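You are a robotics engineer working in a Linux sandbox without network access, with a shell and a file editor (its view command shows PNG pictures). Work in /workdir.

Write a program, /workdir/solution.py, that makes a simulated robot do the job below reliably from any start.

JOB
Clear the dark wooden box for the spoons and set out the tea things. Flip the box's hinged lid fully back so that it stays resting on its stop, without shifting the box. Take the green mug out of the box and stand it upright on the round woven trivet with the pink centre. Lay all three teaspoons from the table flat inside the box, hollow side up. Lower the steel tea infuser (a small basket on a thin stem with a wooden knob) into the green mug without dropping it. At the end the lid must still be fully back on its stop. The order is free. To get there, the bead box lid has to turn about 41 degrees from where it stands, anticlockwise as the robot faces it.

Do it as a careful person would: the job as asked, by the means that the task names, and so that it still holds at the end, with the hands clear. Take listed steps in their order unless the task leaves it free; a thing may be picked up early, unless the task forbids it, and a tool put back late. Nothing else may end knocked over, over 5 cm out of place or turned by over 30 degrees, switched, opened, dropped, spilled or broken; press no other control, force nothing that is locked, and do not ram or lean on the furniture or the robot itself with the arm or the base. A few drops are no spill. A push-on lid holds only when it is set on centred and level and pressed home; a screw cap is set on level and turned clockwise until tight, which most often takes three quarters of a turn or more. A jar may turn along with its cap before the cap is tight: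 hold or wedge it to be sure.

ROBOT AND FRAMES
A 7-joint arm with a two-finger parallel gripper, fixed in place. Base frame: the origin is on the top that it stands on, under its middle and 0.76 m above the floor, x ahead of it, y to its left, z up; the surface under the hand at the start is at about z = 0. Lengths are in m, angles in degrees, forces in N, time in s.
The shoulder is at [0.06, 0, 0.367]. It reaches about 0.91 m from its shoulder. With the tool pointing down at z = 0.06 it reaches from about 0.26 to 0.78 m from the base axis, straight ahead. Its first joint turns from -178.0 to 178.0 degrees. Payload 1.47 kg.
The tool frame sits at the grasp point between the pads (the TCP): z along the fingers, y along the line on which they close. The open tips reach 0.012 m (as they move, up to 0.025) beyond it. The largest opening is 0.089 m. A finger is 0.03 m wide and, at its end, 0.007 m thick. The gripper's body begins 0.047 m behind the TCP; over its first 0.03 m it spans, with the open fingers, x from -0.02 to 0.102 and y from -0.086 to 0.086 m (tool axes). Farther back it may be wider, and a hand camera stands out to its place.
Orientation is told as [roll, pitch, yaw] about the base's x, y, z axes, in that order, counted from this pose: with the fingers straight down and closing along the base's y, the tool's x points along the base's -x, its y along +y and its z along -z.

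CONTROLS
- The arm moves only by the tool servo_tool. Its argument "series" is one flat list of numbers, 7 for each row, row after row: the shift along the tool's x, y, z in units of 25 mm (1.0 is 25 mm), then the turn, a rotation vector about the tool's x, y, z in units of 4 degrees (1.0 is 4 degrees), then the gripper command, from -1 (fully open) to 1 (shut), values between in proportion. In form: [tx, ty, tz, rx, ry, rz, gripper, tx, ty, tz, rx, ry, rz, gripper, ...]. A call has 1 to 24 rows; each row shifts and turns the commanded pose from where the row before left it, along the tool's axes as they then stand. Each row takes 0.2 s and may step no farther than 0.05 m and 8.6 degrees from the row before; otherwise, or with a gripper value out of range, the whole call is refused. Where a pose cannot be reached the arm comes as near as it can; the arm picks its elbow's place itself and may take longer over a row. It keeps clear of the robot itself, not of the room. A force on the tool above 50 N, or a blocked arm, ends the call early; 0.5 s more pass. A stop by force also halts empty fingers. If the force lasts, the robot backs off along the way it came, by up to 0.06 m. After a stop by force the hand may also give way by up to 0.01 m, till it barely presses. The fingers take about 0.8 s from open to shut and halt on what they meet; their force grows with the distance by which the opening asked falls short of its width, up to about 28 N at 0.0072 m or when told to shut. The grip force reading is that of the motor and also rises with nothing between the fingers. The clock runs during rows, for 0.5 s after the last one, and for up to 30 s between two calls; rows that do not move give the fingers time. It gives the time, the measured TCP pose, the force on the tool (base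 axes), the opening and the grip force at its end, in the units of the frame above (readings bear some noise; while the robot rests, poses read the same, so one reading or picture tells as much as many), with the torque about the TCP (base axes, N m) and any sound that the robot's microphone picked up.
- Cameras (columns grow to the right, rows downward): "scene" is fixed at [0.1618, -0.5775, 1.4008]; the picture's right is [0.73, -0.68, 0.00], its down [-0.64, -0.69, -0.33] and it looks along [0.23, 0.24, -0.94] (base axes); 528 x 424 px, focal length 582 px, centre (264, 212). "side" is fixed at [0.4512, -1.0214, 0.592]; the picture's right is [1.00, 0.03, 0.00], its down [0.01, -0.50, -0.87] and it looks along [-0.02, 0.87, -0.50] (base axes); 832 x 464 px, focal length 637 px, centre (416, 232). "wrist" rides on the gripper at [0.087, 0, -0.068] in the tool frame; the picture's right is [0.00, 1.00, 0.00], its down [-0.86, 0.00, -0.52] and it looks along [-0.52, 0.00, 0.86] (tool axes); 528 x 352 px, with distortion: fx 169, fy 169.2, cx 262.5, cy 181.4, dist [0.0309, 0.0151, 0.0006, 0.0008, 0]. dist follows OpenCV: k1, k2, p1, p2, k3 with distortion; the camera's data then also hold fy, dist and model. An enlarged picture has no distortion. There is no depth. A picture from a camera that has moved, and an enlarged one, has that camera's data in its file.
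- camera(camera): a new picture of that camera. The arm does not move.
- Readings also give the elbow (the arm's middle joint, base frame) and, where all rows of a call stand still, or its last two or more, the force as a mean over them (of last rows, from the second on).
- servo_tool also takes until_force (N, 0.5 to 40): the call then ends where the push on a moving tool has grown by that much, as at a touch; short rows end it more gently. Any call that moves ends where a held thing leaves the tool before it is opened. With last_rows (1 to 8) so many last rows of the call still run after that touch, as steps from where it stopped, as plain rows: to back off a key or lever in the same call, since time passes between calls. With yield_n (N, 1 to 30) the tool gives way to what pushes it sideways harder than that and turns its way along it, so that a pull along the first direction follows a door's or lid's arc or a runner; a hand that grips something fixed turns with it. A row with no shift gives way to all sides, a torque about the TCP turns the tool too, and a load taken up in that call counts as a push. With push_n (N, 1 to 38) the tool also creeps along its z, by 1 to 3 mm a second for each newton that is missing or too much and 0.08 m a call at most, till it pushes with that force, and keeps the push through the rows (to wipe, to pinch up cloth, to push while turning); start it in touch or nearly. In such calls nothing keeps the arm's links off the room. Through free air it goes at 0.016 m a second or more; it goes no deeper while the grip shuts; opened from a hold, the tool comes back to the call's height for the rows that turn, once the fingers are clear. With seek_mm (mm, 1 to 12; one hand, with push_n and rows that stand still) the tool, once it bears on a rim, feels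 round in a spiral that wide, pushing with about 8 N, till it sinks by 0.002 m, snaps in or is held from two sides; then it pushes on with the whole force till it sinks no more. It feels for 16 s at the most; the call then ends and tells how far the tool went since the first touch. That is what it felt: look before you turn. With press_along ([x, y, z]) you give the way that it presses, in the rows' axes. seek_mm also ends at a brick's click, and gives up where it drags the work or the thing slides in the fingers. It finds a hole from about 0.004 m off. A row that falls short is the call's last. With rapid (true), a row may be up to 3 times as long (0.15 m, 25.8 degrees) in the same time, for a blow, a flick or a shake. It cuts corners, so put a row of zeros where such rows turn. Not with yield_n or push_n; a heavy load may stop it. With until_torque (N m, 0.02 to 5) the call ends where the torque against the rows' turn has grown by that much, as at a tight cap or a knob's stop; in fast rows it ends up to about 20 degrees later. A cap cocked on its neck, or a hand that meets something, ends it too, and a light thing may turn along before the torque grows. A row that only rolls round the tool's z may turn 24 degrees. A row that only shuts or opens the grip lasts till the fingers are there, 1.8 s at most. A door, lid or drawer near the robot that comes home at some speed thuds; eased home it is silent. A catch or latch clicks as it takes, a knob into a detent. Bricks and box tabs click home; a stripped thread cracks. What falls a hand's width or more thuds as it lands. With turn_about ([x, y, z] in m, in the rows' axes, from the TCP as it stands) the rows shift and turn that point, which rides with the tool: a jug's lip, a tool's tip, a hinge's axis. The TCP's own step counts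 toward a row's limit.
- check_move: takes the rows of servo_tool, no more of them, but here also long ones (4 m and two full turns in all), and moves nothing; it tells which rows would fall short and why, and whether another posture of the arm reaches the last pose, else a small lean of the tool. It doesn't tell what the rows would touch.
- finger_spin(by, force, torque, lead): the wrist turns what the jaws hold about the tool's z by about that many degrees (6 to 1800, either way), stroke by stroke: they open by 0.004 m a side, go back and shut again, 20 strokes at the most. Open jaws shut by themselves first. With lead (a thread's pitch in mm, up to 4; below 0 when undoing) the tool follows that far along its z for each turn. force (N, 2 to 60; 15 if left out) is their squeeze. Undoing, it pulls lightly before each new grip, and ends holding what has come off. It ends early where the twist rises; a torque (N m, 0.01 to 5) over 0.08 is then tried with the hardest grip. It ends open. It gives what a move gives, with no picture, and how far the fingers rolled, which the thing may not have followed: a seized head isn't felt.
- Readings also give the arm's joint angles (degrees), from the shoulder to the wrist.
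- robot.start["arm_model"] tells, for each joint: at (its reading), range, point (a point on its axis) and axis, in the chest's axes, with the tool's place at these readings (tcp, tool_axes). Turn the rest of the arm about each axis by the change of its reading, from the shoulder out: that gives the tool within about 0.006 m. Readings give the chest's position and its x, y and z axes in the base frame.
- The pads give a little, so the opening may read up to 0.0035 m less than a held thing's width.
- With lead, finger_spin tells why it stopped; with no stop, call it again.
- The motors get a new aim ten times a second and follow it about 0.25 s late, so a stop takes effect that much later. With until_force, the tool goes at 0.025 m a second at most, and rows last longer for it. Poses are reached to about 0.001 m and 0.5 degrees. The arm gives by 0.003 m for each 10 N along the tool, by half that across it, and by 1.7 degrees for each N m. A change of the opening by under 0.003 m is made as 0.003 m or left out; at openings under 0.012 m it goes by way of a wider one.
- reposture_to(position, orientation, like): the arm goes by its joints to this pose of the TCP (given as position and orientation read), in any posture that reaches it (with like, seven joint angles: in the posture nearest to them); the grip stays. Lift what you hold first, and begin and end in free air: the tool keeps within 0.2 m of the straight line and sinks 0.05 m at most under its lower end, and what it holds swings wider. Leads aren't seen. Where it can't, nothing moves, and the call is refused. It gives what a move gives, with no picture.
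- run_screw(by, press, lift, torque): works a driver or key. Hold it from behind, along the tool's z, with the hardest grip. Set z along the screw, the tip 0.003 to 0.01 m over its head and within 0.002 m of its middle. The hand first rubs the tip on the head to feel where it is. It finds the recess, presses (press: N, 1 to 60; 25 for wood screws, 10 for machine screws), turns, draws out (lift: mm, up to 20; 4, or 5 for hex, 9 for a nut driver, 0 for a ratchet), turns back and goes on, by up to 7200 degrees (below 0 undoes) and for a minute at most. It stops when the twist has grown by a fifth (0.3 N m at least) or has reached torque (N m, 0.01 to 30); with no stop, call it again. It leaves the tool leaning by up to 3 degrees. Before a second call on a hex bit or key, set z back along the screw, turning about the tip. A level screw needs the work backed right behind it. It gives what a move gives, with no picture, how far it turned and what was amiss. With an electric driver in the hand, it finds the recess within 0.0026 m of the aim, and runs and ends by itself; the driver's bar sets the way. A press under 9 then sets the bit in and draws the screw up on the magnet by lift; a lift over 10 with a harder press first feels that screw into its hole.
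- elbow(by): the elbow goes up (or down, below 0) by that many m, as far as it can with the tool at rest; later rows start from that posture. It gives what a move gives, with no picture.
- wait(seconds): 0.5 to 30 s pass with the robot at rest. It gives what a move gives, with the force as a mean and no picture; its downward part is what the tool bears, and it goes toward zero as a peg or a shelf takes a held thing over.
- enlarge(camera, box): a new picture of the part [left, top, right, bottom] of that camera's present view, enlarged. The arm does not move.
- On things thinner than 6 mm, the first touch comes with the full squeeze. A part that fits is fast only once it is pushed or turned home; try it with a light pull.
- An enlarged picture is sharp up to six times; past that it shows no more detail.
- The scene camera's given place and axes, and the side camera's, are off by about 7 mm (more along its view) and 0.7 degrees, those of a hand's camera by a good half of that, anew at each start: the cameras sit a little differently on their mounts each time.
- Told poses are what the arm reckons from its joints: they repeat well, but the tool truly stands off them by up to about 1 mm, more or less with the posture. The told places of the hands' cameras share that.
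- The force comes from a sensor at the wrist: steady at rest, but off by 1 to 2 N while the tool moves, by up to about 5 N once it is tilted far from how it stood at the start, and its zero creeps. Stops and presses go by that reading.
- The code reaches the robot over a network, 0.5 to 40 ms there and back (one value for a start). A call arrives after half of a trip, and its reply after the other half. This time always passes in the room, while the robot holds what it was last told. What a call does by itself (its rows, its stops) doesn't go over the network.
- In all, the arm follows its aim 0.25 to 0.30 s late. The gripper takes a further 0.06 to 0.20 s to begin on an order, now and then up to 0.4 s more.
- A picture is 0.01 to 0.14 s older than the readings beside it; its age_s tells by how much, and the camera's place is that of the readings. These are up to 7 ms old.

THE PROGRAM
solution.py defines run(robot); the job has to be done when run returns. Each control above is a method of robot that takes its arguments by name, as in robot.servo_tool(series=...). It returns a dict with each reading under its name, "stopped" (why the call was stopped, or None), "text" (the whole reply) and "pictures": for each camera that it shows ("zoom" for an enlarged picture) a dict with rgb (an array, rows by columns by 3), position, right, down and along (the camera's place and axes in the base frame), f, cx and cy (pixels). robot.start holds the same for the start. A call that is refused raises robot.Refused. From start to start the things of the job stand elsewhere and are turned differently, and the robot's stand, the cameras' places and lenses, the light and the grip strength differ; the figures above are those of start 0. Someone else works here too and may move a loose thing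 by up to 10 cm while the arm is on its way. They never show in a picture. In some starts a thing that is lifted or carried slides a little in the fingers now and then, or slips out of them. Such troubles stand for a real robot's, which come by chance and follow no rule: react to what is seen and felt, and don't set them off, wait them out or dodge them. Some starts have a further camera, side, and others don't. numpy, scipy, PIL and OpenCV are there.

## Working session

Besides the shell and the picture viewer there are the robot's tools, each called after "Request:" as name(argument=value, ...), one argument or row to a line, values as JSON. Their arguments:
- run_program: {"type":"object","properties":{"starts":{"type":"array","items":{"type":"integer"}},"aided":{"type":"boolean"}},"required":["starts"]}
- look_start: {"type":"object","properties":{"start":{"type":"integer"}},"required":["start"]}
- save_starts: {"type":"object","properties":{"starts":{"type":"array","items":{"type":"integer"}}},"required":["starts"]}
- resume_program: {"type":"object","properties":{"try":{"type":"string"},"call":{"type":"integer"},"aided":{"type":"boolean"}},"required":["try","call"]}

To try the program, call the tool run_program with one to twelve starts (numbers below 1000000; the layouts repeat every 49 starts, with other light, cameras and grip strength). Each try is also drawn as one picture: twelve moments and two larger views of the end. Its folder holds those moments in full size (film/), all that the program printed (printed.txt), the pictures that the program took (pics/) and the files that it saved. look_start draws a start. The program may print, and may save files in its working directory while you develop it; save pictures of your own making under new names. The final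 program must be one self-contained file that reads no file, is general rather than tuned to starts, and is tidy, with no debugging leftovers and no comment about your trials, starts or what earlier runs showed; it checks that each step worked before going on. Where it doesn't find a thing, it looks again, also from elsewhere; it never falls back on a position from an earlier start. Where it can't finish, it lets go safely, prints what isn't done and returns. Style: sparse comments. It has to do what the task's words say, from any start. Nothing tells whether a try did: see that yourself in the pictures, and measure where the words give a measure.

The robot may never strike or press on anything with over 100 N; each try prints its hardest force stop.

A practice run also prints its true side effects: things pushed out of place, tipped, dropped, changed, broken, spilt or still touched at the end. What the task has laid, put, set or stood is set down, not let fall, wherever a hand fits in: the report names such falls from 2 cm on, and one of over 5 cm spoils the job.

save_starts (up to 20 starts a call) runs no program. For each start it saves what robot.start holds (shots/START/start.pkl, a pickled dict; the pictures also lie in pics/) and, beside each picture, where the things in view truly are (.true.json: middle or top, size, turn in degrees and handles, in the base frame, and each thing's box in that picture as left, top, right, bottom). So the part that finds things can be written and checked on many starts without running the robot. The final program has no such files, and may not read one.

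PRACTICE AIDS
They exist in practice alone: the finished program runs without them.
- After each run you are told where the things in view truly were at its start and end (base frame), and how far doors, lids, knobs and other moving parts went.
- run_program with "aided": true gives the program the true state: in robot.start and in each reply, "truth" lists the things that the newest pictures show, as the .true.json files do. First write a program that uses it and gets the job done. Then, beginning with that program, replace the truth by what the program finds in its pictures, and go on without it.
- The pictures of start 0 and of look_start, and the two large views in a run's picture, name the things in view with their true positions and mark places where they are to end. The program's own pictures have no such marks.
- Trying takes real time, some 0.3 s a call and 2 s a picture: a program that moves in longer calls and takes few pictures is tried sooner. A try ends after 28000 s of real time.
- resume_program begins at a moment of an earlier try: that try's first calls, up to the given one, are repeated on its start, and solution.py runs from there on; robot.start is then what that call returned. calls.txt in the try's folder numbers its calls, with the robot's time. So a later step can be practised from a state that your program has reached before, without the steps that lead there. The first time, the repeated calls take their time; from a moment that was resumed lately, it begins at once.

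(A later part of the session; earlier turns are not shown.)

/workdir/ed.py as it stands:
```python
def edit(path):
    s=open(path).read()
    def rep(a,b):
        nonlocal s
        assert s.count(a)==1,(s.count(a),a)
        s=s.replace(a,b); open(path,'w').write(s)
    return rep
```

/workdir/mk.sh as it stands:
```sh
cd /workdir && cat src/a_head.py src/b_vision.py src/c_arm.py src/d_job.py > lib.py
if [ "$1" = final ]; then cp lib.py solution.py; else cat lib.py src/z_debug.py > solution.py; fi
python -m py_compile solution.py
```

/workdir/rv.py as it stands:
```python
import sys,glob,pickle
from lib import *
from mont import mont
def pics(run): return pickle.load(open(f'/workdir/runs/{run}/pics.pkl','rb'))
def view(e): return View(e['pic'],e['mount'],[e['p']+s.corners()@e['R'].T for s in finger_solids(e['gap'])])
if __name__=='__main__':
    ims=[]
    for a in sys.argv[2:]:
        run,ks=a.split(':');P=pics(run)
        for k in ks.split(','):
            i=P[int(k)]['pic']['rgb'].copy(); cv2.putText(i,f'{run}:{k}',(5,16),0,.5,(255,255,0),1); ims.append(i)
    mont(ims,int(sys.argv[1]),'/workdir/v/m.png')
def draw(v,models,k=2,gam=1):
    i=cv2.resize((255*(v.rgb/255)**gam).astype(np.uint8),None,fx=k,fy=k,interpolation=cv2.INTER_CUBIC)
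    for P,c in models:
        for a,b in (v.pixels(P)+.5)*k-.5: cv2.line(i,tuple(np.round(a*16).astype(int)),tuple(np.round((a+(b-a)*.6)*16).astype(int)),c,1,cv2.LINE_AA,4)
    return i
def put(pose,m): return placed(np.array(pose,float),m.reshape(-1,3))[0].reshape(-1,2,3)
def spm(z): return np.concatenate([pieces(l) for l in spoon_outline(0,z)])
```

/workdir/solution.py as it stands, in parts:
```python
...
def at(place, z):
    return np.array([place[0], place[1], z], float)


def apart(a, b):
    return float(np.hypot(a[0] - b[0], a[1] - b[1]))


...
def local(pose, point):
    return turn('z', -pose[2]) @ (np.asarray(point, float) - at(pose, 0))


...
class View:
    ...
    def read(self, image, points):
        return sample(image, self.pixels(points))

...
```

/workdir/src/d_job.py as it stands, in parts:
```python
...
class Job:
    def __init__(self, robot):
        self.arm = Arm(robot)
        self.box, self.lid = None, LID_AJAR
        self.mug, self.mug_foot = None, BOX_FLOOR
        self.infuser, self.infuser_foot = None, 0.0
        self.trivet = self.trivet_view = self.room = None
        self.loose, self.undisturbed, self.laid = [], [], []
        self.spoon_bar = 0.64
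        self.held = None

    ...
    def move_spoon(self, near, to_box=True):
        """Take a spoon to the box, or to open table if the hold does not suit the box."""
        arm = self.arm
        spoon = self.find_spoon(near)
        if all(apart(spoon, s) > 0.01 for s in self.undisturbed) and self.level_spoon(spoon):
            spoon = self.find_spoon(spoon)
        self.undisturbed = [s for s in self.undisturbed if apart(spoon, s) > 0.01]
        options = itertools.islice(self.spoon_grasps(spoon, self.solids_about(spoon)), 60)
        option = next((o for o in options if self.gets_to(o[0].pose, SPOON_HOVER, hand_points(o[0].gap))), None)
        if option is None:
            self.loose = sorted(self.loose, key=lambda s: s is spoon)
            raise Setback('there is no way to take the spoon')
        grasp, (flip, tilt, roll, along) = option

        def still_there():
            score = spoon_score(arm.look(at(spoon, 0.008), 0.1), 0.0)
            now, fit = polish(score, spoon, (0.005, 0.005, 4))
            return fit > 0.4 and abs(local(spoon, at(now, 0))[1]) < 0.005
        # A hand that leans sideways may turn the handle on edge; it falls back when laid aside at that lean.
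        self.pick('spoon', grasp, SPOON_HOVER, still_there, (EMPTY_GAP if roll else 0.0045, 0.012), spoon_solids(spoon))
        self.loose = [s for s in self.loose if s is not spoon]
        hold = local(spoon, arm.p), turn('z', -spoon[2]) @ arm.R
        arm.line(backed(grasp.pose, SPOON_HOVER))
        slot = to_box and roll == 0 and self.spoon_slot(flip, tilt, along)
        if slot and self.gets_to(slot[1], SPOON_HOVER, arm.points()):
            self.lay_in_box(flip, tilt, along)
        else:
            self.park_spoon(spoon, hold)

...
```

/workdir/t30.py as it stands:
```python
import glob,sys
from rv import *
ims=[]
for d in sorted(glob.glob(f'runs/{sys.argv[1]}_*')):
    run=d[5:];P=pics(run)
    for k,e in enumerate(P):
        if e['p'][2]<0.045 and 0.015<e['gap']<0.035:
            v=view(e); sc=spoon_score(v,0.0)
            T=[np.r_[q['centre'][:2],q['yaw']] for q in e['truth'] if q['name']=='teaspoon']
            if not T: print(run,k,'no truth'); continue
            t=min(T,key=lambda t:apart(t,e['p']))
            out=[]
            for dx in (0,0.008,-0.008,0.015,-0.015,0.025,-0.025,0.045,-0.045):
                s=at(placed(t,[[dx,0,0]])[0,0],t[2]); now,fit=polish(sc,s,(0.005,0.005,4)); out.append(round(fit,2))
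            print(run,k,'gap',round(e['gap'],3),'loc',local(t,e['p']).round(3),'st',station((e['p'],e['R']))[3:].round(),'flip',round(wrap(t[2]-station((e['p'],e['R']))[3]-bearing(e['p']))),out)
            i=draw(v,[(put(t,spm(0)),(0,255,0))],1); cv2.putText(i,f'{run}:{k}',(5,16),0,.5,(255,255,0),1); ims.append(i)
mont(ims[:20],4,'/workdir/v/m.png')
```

Request:
run_program(
  starts=[259,266,269,293],
  aided=true,
)

```text
start 259: the program ran to its end; ended at 339 s after 229 calls; force stops 0; side effects: none; picture: runs/033_start259/film.png
truly, at the start (base frame, m): bead box lid middle [0.569, -0.421, 0.124], turned to 58.6 degrees (shut 0.0, open 100.0); mug middle [0.547, -0.44, 0.054], turned -45.0 degrees; round weaving middle [0.547, -0.071, 0.021], turned -45.0 degrees; teaspoon middle [0.449, -0.546, 0.007], turned 127.0 degrees; teaspoon middle [0.193, -0.131, 0.007], turned -21.0 degrees; teaspoon middle [0.284, -0.194, 0.007], turned 53.0 degrees; filled tea infuser middle [0.826, -0.244, 0.07], turned -94.0 degrees
truly, at the end (base frame, m): bead box lid middle [0.608, -0.382, 0.132], turned to 100.0 degrees (shut 0.0, open 100.0); mug middle [0.567, -0.078, 0.07], turned -44.0 degrees; round weaving middle [0.548, -0.071, 0.019], turned -46.0 degrees; teaspoon middle [0.554, -0.466, 0.013], turned 135.0 degrees; bead box top [0.545, -0.445, 0.006], turned -45.0 degrees; teaspoon middle [0.574, -0.449, 0.013], turned -44.0 degrees; teaspoon middle [0.506, -0.452, 0.013], turned 134.0 degrees; filled tea infuser middle [0.551, -0.062, 0.099], turned -143.0 degrees; bead box middle [0.545, -0.445, 0.028], turned -45.0 degrees; count key middle [0.707, -0.439, 0.02], slid to -0.0 (shut 0.0, open 0.003); row counter middle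 [0.718, -0.428, 0.01], turned -45.0 degrees; ten-centimetre embroidery hoop middle [0.606, -0.165, 0.005], turned 114.0 degrees; ten-centimetre embroidery hoop outer ring middle [0.61, -0.163, 0.005], turned 114.0 degrees; smallest embroidery hoop middle [0.702, -0.214, 0.014], turned 55.0 degrees; smallest embroidery hoop outer ring middle [0.705, -0.217, 0.014], turned 55.0 degrees; plain bamboo ring middle [0.702, -0.211, 0.005], turned -45.0 degrees
truly, parts that move: bead box lid turns from 0 (shut) to 100 (open) degrees: 58.6 at the start, 58.6 to 100 on the way, 100 at the end; warmer power key slides from 0 (shut) to 2 (open) mm: -0 at the start, -0 to -0 on the way, -0 at the end; tea bag tag turns from -35 (shut) to 35 (open) degrees: 1.2 at the start, 0.1 to 1.2 on the way, 0.1 at the end; smallest embroidery hoop screw turns from 0 (shut) to 360 (open) degrees: 0 at the start, 0 to 0 on the way, 0 at the end; ten-centimetre embroidery hoop screw turns from 0 (shut) to 360 (open) degrees: 0 at the start, 0 to 0 on the way, 0 at the end; count key slides from 0 (shut) to 3 (open) mm: -0 at the start, -0 to -0 on the way, -0 at the end; pattern book cover turns from 0 (shut) to 175 (open) degrees: -0 at the start, -0 to -0 on the way, -0 at the end; small spray bottle trigger turns from 0 (shut) to 20 (open) degrees: -0 at the start, -0 to -0 on the way, -0 at the end
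All done.
clock 339.2 real 931 cpu 30

start 266: the program ran to its end; ended at 347 s after 230 calls; force stops 0; side effects: none; picture: runs/033_start266/film.png
truly, at the start (base frame, m): bead box lid middle [0.65, 0.105, 0.124], turned to 58.6 degrees (shut 0.0, open 100.0); mug middle [0.648, 0.075, 0.054], turned 0.0 degrees; round weaving middle [0.387, 0.336, 0.021], turned 0.0 degrees; teaspoon middle [0.333, 0.07, 0.007], turned 26.0 degrees; bead box top [0.65, 0.07, 0.006], turned 0.0 degrees; teaspoon middle [0.294, -0.07, 0.007], turned 118.0 degrees; teaspoon middle [0.599, 0.173, 0.007], turned -176.0 degrees; filled tea infuser middle [0.807, 0.317, 0.07], turned -139.0 degrees; bead box middle [0.65, 0.07, 0.028], turned 0.0 degrees; ten-centimetre embroidery hoop middle [0.495, 0.312, 0.005], turned 159.0 degrees; ten-centimetre embroidery hoop outer ring middle [0.496, 0.316, 0.005], turned 159.0 degrees; tapestry needle middle [0.263, 0.215, 0.001], turned -90.0 degrees; thick speckled yarn middle [0.254, 0.26, 0.007]; short speckled yarn middle [0.273, 0.284, 0.005]; smallest embroidery hoop middle [0.598, 0.344, 0.014], turned 100.0 degrees; slate yarn middle [0.259, 0.271, 0.003]
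truly, at the end (base frame, m): bead box lid middle [0.65, 0.159, 0.132], turned to 100.0 degrees (shut 0.0, open 100.0); mug middle [0.409, 0.343, 0.07], turned 1.0 degrees; round weaving middle [0.387, 0.336, 0.019], turned 0.0 degrees; teaspoon middle [0.674, 0.062, 0.013], turned 0.0 degrees; bead box top [0.65, 0.07, 0.006], turned 0.0 degrees; teaspoon middle [0.63, 0.087, 0.013], turned 180.0 degrees; teaspoon middle [0.629, 0.036, 0.013], turned -180.0 degrees; filled tea infuser middle [0.388, 0.344, 0.099], turned -176.0 degrees; bead box middle [0.65, 0.07, 0.028], turned 0.0 degrees; count key middle [0.76, 0.189, 0.02], slid to -0.0 (shut 0.0, open 0.003); row counter middle [0.76, 0.205, 0.01], turned 0.0 degrees; red clear key middle [0.775, 0.223, 0.02], slid to -0.0 (shut 0.0, open 0.003); ten-centimetre embroidery hoop middle [0.495, 0.312, 0.005], turned 159.0 degrees; ten-centimetre embroidery hoop outer ring middle [0.497, 0.316, 0.005], turned 159.0 degrees; smallest embroidery hoop middle [0.598, 0.344, 0.014], turned 100.0 degrees; smallest embroidery hoop outer ring middle [0.602, 0.345, 0.014], turned 100.0 degrees
truly, parts that move: bead box lid turns from 0 (shut) to 100 (open) degrees: 58.6 at the start, 58.6 to 100 on the way, 100 at the end; tea bag tag turns from -35 (shut) to 35 (open) degrees: 1.2 at the start, 1.2 to 1.4 on the way, 1.4 at the end; count key slides from 0 (shut) to 3 (open) mm: -0 at the start, -0 to -0 on the way, -0 at the end; red clear key slides from 0 (shut) to 3 (open) mm: -0 at the start, -0 to -0 on the way, -0 at the end; smallest embroidery hoop screw turns from 0 (shut) to 360 (open) degrees: 0 at the start, 0 to 0 on the way, 0 at the end; ten-centimetre embroidery hoop screw turns from 0 (shut) to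 360 (open) degrees: 0 at the start, 0 to 0 on the way, 0 at the end
All done.
clock 346.5 real 866 cpu 30

start 269: the program ran to its end; ended at 293 s after 194 calls; force stops 0; side effects: none; picture: runs/033_start269/film.png
truly, at the start (base frame, m): bead box lid middle [0.498, -0.35, 0.124], turned to 58.6 degrees (shut 0.0, open 100.0); mug middle [0.476, -0.37, 0.054], turned -45.0 degrees; round weaving middle [0.476, -0.001, 0.021], turned -45.0 degrees; teaspoon middle [0.337, -0.479, 0.007], turned 124.0 degrees; bead box top [0.474, -0.374, 0.006], turned -45.0 degrees; teaspoon middle [0.082, -0.222, 0.007], turned 110.0 degrees; teaspoon middle [0.255, -0.066, 0.007], turned 177.0 degrees; filled tea infuser middle [0.8, -0.128, 0.07], turned -77.0 degrees; tea bag tag middle [0.438, 0.153, 0.063], turned to 1.2 degrees (shut -35.0, open 35.0); cream mug middle [0.477, 0.15, 0.061], turned -45.0 degrees; coral yarn ball middle [0.623, -0.025, 0.056], turned -45.0 degrees; short speckled yarn middle [0.358, 0.044, 0.005]; long speckled yarn middle [0.351, 0.053, 0.006]; thick speckled yarn middle [0.328, 0.039, 0.007]; charcoal yarn middle [0.343, 0.048, 0.004]; slate yarn middle [0.34, 0.044, 0.003]
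truly, at the end (base frame, m): bead box lid middle [0.537, -0.311, 0.132], turned to 100.0 degrees (shut 0.0, open 100.0); mug middle [0.494, -0.005, 0.07], turned -44.0 degrees; round weaving middle [0.477, 0.0, 0.019], turned -46.0 degrees; teaspoon middle [0.483, -0.395, 0.013], turned 135.0 degrees; bead box top [0.474, -0.374, 0.006], turned -45.0 degrees; teaspoon middle [0.436, -0.384, 0.013], turned 134.0 degrees; teaspoon middle [0.472, -0.349, 0.013], turned 135.0 degrees; filled tea infuser middle [0.48, 0.009, 0.099], turned -126.0 degrees; bead box middle [0.474, -0.374, 0.028], turned -45.0 degrees; count key middle [0.636, -0.368, 0.02], slid to -0.0 (shut 0.0, open 0.003); row counter middle [0.647, -0.357, 0.01], turned -45.0 degrees; ten-centimetre embroidery hoop middle [0.535, -0.094, 0.005], turned 114.0 degrees; ten-centimetre embroidery hoop outer ring middle [0.539, -0.092, 0.005], turned 114.0 degrees; smallest embroidery hoop middle [0.631, -0.144, 0.014], turned 55.0 degrees; smallest embroidery hoop outer ring middle [0.635, -0.146, 0.014], turned 55.0 degrees; plain bamboo ring middle [0.631, -0.141, 0.005], turned -45.0 degrees
truly, parts that move: bead box lid turns from 0 (shut) to 100 (open) degrees: 58.6 at the start, 58.6 to 100 on the way, 100 at the end; tea bag tag turns from -35 (shut) to 35 (open) degrees: 1.2 at the start, 0 to 1.2 on the way, 0 at the end; count key slides from 0 (shut) to 3 (open) mm: -0 at the start, -0 to -0 on the way, -0 at the end; red clear key slides from 0 (shut) to 3 (open) mm: -0 at the start, -0 to -0 on the way, -0 at the end; smallest embroidery hoop screw turns from 0 (shut) to 360 (open) degrees: 0 at the start, 0 to 0 on the way, 0 at the end; ten-centimetre embroidery hoop screw turns from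 0 (shut) to 360 (open) degrees: 0 at the start, 0 to 0 on the way, 0 at the end; pattern book cover turns from 0 (shut) to 175 (open) degrees: -0 at the start, -0 to -0 on the way, -0 at the end; small spray bottle trigger turns from 0 (shut) to 20 (open) degrees: -0 at the start, -0 to -0 on the way, -0 at the end
All done.
clock 293.0 real 1848 cpu 26

start 293: the program ran to its end; ended at 342 s after 229 calls; force stops 0; side effects: none; picture: runs/033_start293/film.png
truly, at the start (base frame, m): bead box lid middle [0.7, 0.105, 0.124], turned to 58.6 degrees (shut 0.0, open 100.0); mug middle [0.698, 0.075, 0.054], turned 0.0 degrees; round weaving middle [0.437, 0.336, 0.021], turned 0.0 degrees; teaspoon middle [0.474, -0.075, 0.007], turned -179.0 degrees; bead box top [0.7, 0.07, 0.006], turned 0.0 degrees; teaspoon middle [0.248, -0.048, 0.007], turned 34.0 degrees; teaspoon middle [0.624, 0.198, 0.007], turned 178.0 degrees; filled tea infuser middle [0.747, 0.451, 0.07], turned 6.0 degrees; thick speckled yarn middle [0.304, 0.26, 0.007]; slate yarn middle [0.309, 0.271, 0.003]; charcoal yarn middle [0.309, 0.277, 0.004]; short speckled yarn middle [0.323, 0.284, 0.005]; long speckled yarn middle [0.311, 0.286, 0.006]; blue-grey yarn middle [0.284, 0.286, 0.005]; tea bag tag middle [0.302, 0.418, 0.063], turned to 1.2 degrees (shut -35.0, open 35.0); cream mug middle [0.332, 0.444, 0.061], turned 0.0 degrees
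truly, at the end (base frame, m): bead box lid middle [0.7, 0.159, 0.132], turned to 100.0 degrees (shut 0.0, open 100.0); mug middle [0.456, 0.344, 0.07], turned 1.0 degrees; round weaving middle [0.437, 0.336, 0.019], turned 0.0 degrees; teaspoon middle [0.677, 0.087, 0.013], turned 180.0 degrees; bead box top [0.7, 0.07, 0.006], turned 0.0 degrees; teaspoon middle [0.723, 0.064, 0.013], turned 0.0 degrees; teaspoon middle [0.677, 0.037, 0.013], turned 179.0 degrees; filled tea infuser middle [0.436, 0.345, 0.099], turned -45.0 degrees; bead box middle [0.7, 0.07, 0.028], turned 0.0 degrees; row counter middle [0.81, 0.205, 0.01], turned 0.0 degrees; ten-centimetre embroidery hoop middle [0.545, 0.312, 0.005], turned 159.0 degrees; ten-centimetre embroidery hoop outer ring middle [0.546, 0.316, 0.005], turned 159.0 degrees; smallest embroidery hoop middle [0.648, 0.344, 0.014], turned 100.0 degrees; smallest embroidery hoop outer ring middle [0.652, 0.345, 0.014], turned 100.0 degrees; plain bamboo ring middle [0.646, 0.346, 0.005], turned 0.0 degrees; smallest embroidery hoop screw middle [0.695, 0.359, 0.014], turned to 0.0 degrees (shut 0.0, open 360.0)
truly, parts that move: bead box lid turns from 0 (shut) to 100 (open) degrees: 58.6 at the start, 58.6 to 100 on the way, 100 at the end; tea bag tag turns from -35 (shut) to 35 (open) degrees: 1.2 at the start, -0.8 to 1.2 on the way, -0.8 at the end; smallest embroidery hoop screw turns from 0 (shut) to 360 (open) degrees: 0 at the start, 0 to 0 on the way, 0 at the end; ten-centimetre embroidery hoop screw turns from 0 (shut) to 360 (open) degrees: 0 at the start, 0 to 0 on the way, 0 at the end; count key slides from 0 (shut) to 3 (open) mm: -0 at the start, -0 to -0 on the way, -0 at the end; red clear key slides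 from 0 (shut) to 3 (open) mm: -0 at the start, -0 to -0 on the way, -0 at the end
All done.
clock 342.2 real 832 cpu 28
```

```bash
cd /workdir && python t30.py 033
```

```text
033_start259 22 gap 0.018 loc [0.    0.001 0.027] st [-85.   0.   0.] flip 179 [0.49, 0.48, 0.45, 0.49, 0.45, 0.19, 0.19, 0.04, 0.17]
033_start259 27 gap 0.018 loc [0.002 0.001 0.029] st [ 24. -10.  -0.] flip 0 [0.81, 0.85, 0.82, 0.63, 0.58, 0.19, 0.25, 0.21, 0.04]
033_start259 32 gap 0.018 loc [-0.001  0.     0.026] st [22. -0.  0.] flip 1 [0.91, 0.92, 0.92, 0.65, 0.71, 0.22, 0.33, 0.22, 0.16]
033_start259 37 gap 0.018 loc [-0.001  0.     0.027] st [1. 0. 0.] flip -179 [0.45, 0.45, 0.36, 0.44, 0.25, 0.19, 0.27, 0.07, 0.23]
033_start266 14 gap 0.018 loc [-0.01  -0.005  0.03 ] st [ -8.  -0. -20.] flip 174 [0.41, 0.41, 0.42, 0.41, 0.25, 0.39, 0.17, 0.2, 0.28]
033_start266 27 gap 0.018 loc [-0.001 -0.001  0.027] st [-27.  -0.  -0.] flip 180 [0.48, 0.48, 0.48, 0.48, 0.25, 0.2, 0.19, 0.03, 0.21]
033_start266 32 gap 0.018 loc [ 0.002 -0.     0.027] st [-45.   0.   0.] flip 179 [0.51, 0.51, 0.47, 0.5, 0.33, 0.17, 0.08, 0.06, 0.2]
033_start266 37 gap 0.018 loc [-0.001 -0.001  0.027] st [12.  0. -0.] flip 0 [0.87, 0.87, 0.86, 0.58, 0.53, 0.21, 0.38, 0.17, 0.3]
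033_start269 22 gap 0.018 loc [0.002 0.001 0.026] st [14. -0.  0.] flip -180 [0.48, 0.49, 0.45, 0.45, 0.2, 0.25, 0.19, 0.01, 0.2]
033_start269 27 gap 0.018 loc [0.003 0.    0.027] st [16. -0.  0.] flip 180 [0.52, 0.52, 0.4, 0.47, 0.17, 0.28, 0.19, 0.01, 0.2]
033_start269 32 gap 0.018 loc [ 0.    -0.001  0.026] st [ 4. -0.  0.] flip -180 [0.48, 0.48, 0.36, 0.47, 0.22, 0.29, 0.22, 0.02, 0.21]
033_start293 14 gap 0.018 loc [ 0.002 -0.003  0.029] st [-20.  -0.  -8.] flip 178 [0.46, 0.47, 0.42, 0.4, 0.29, 0.25, 0.23, 0.07, 0.25]
033_start293 27 gap 0.018 loc [-0.001  0.     0.027] st [-79.  -0.   0.] flip 178 [0.49, 0.49, 0.36, 0.42, 0.29, 0.26, 0.11, 0.11, 0.16]
033_start293 32 gap 0.018 loc [-0.001 -0.001  0.027] st [10. -0.  0.] flip -179 [0.5, 0.5, 0.44, 0.39, 0.27, 0.2, 0.22, 0.09, 0.21]
033_start293 37 gap 0.018 loc [ 0.004 -0.     0.027] st [49. -0.  0.] flip -2 [0.75, 0.76, 0.75, 0.61, 0.6, 0.33, 0.38, 0.15, 0.15]
```

View /workdir/v/m.png

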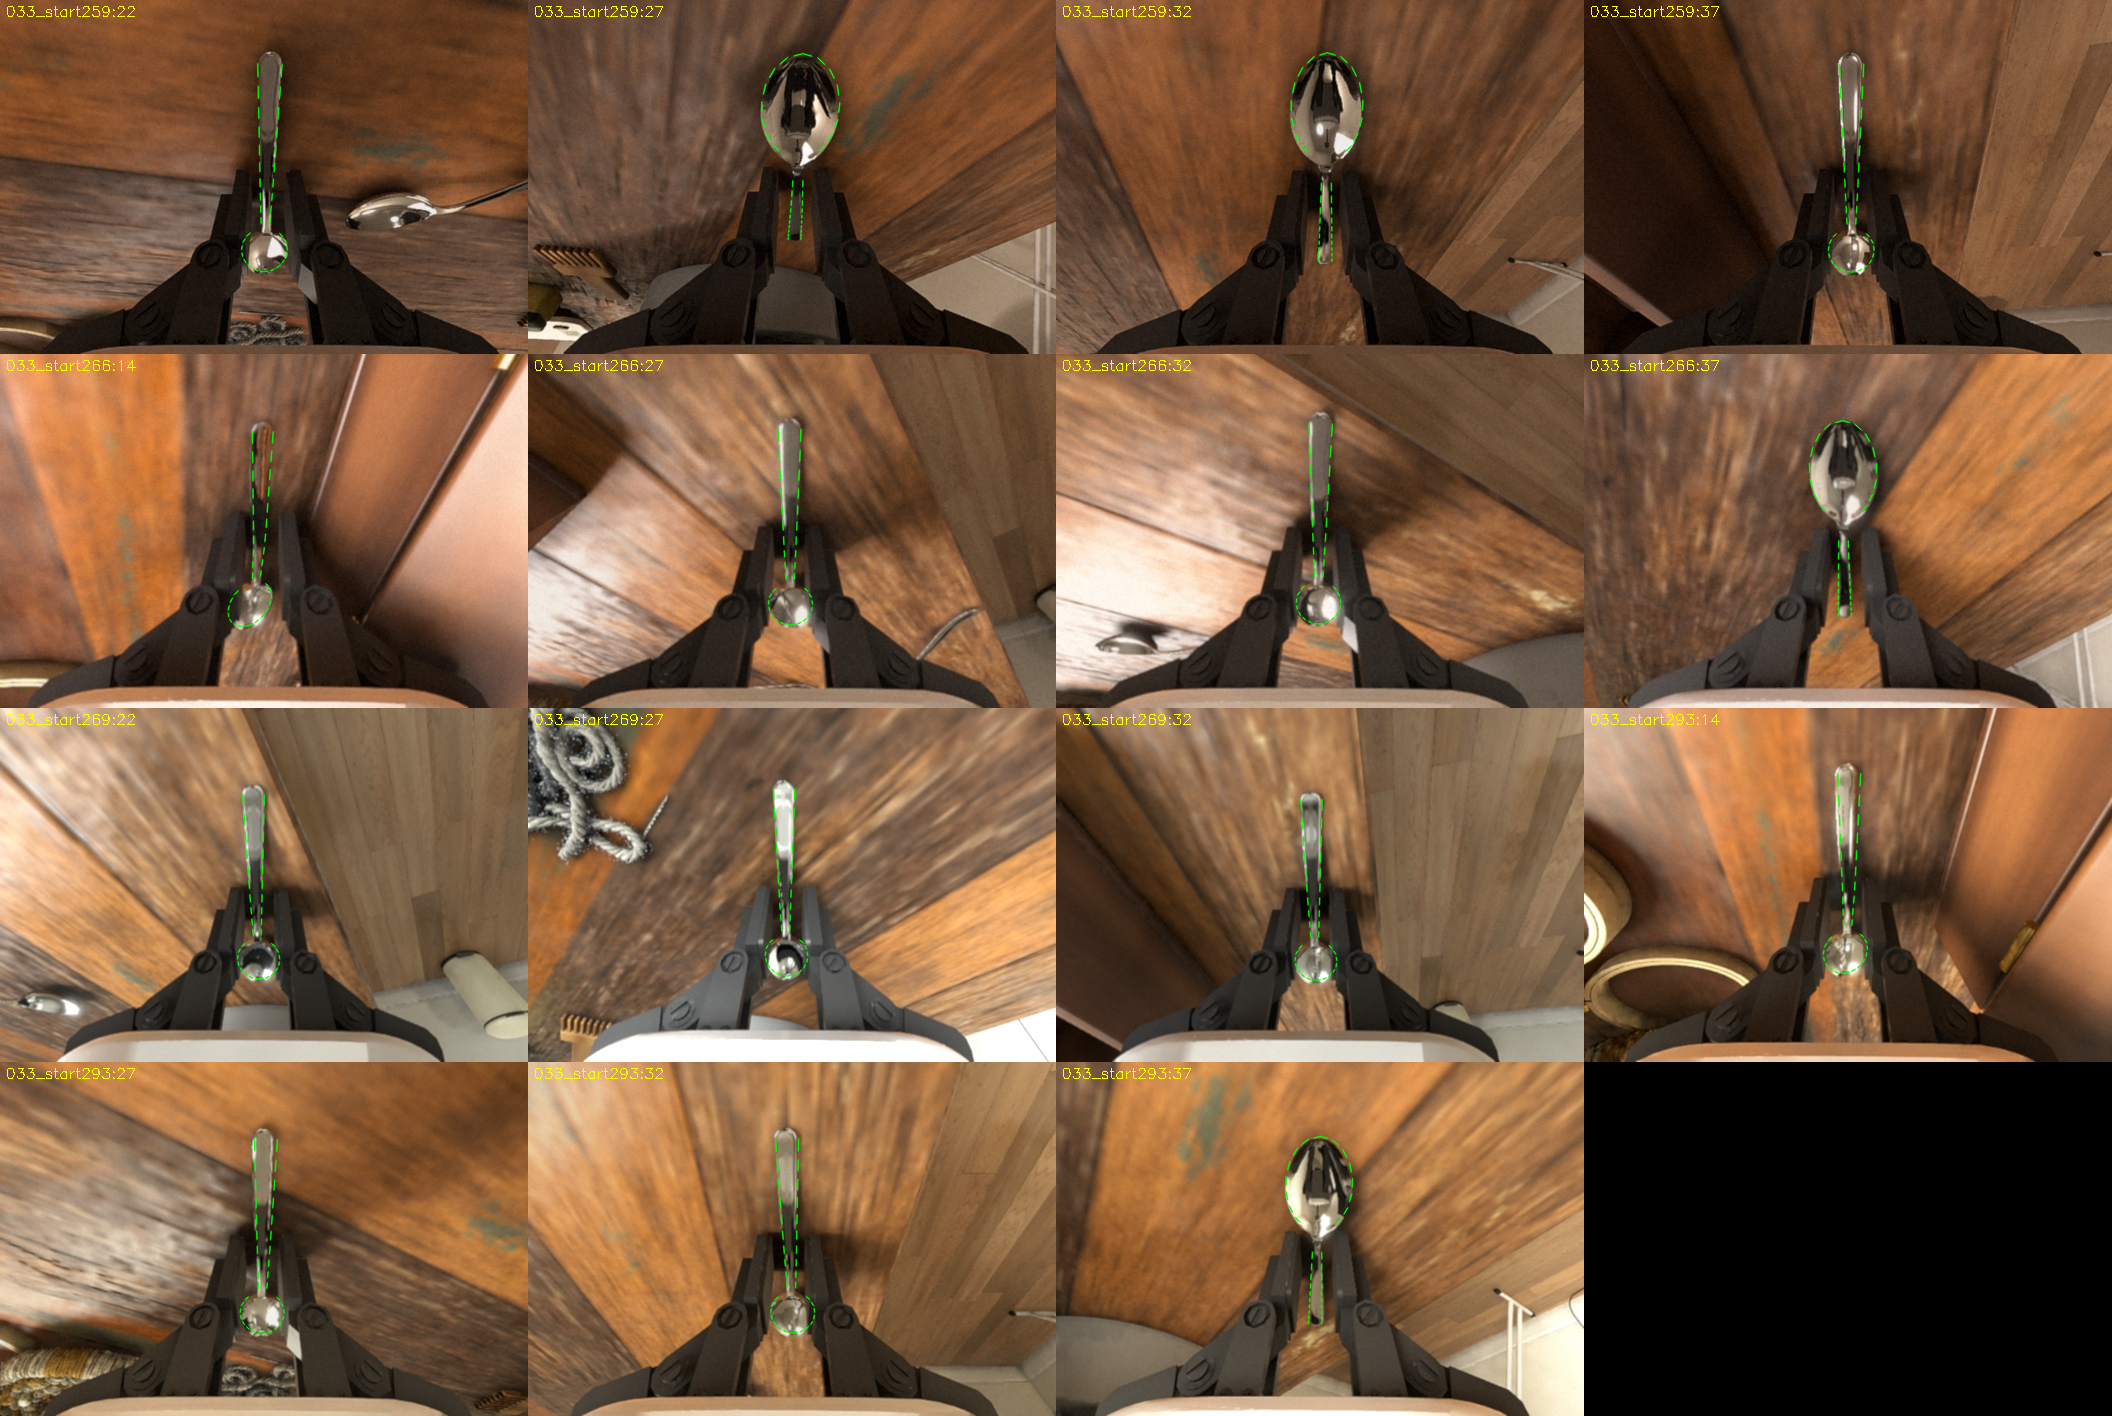

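```bash
cd /workdir && python - <<'E'
from ed import edit
rep=edit('src/d_job.py')
rep("self.loose, self.undisturbed, self.laid = [], [], []","self.loose, self.undisturbed, self.reached_for, self.laid = [], [], [], []")
rep("""        grasp, (flip, tilt, roll, along) = option

""","""        grasp, (flip, tilt, roll, along) = option
        # The fingers may hide part of a spoon, so less is asked of one that is found in the same place again.
        bar = 0.4 - 0.1 * sum(apart(spoon, s) < 0.004 for s in self.reached_for)
        self.reached_for.append(spoon)

""")
rep("return fit > 0.4 and abs(local(spoon, at(now, 0))[1]) < 0.005","return fit > bar and abs(local(spoon, at(now, 0))[1]) < 0.005")
E
sh mk.sh final; awk 'length>120' solution.py; python -m pyflakes solution.py 2>&1 | head; python - <<'E'
import ast,re
src=open('/workdir/solution.py').read(); t=ast.parse(src)
names=[n.name for n in ast.walk(t) if isinstance(n,(ast.FunctionDef,ast.ClassDef))]+[x.id for n in t.body if isinstance(n,ast.Assign) for tt in n.targets for x in ast.walk(tt) if isinstance(x,ast.Name)]+[a.asname or a.name for n in t.body if isinstance(n,(ast.Import,ast.ImportFrom)) for a in n.names]
print([n for n in names if len(re.findall(r'\b'+re.escape(n)+r'\b',src))<2])
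E
grep -n '#' solution.py | grep -v -- '-----'; python -c "print([(s,s%49) for s in (299,327,339,308,314,318,335,328,329,315,342,300)])"
```

```text
python3.13: No module named pyflakes
['run']
13:# Sizes in m, angles in degrees. The box's x runs along its hinge, which is on its +y side.
244:        # Edge directions as doubled angles, so that light-to-dark and dark-to-light count alike.
662:        # Low and close to the base the wrist is bent backward; it needs the elbow up to unbend the right way.
728:# Places for the spoons across the box: y, and the hand's lean away from the wall.
756:    # ---- what stands where
798:    # ---- getting about
871:    # ---- looking
1014:    # ---- taking and setting down
1030:            # The handle lies low, so narrow the fingers round it and bring their tips down to the table.
1100:    # ---- the lid
1127:    # ---- the mug
1170:    # ---- the spoons
1220:        # The fingers may hide part of a spoon, so less is asked of one that is found in the same place again.
1228:        # A hand that leans sideways may turn the handle on edge; it falls back when laid aside at that lean.
1299:    # ---- the infuser
1356:        # A leaning hand comes in sideways, since straight ahead its wrist would pass through full stretch.
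1379:    # ---- the whole
[(299, 5), (327, 33), (339, 45), (308, 14), (314, 20), (318, 24), (335, 41), (328, 34), (329, 35), (315, 21), (342, 48), (300, 6)]
```

```bash
cd /workdir && cp solution.py final_034.py && md5sum solution.py
```

```text
fcb79722b7049626f766df32e6ad5ade  solution.py
```

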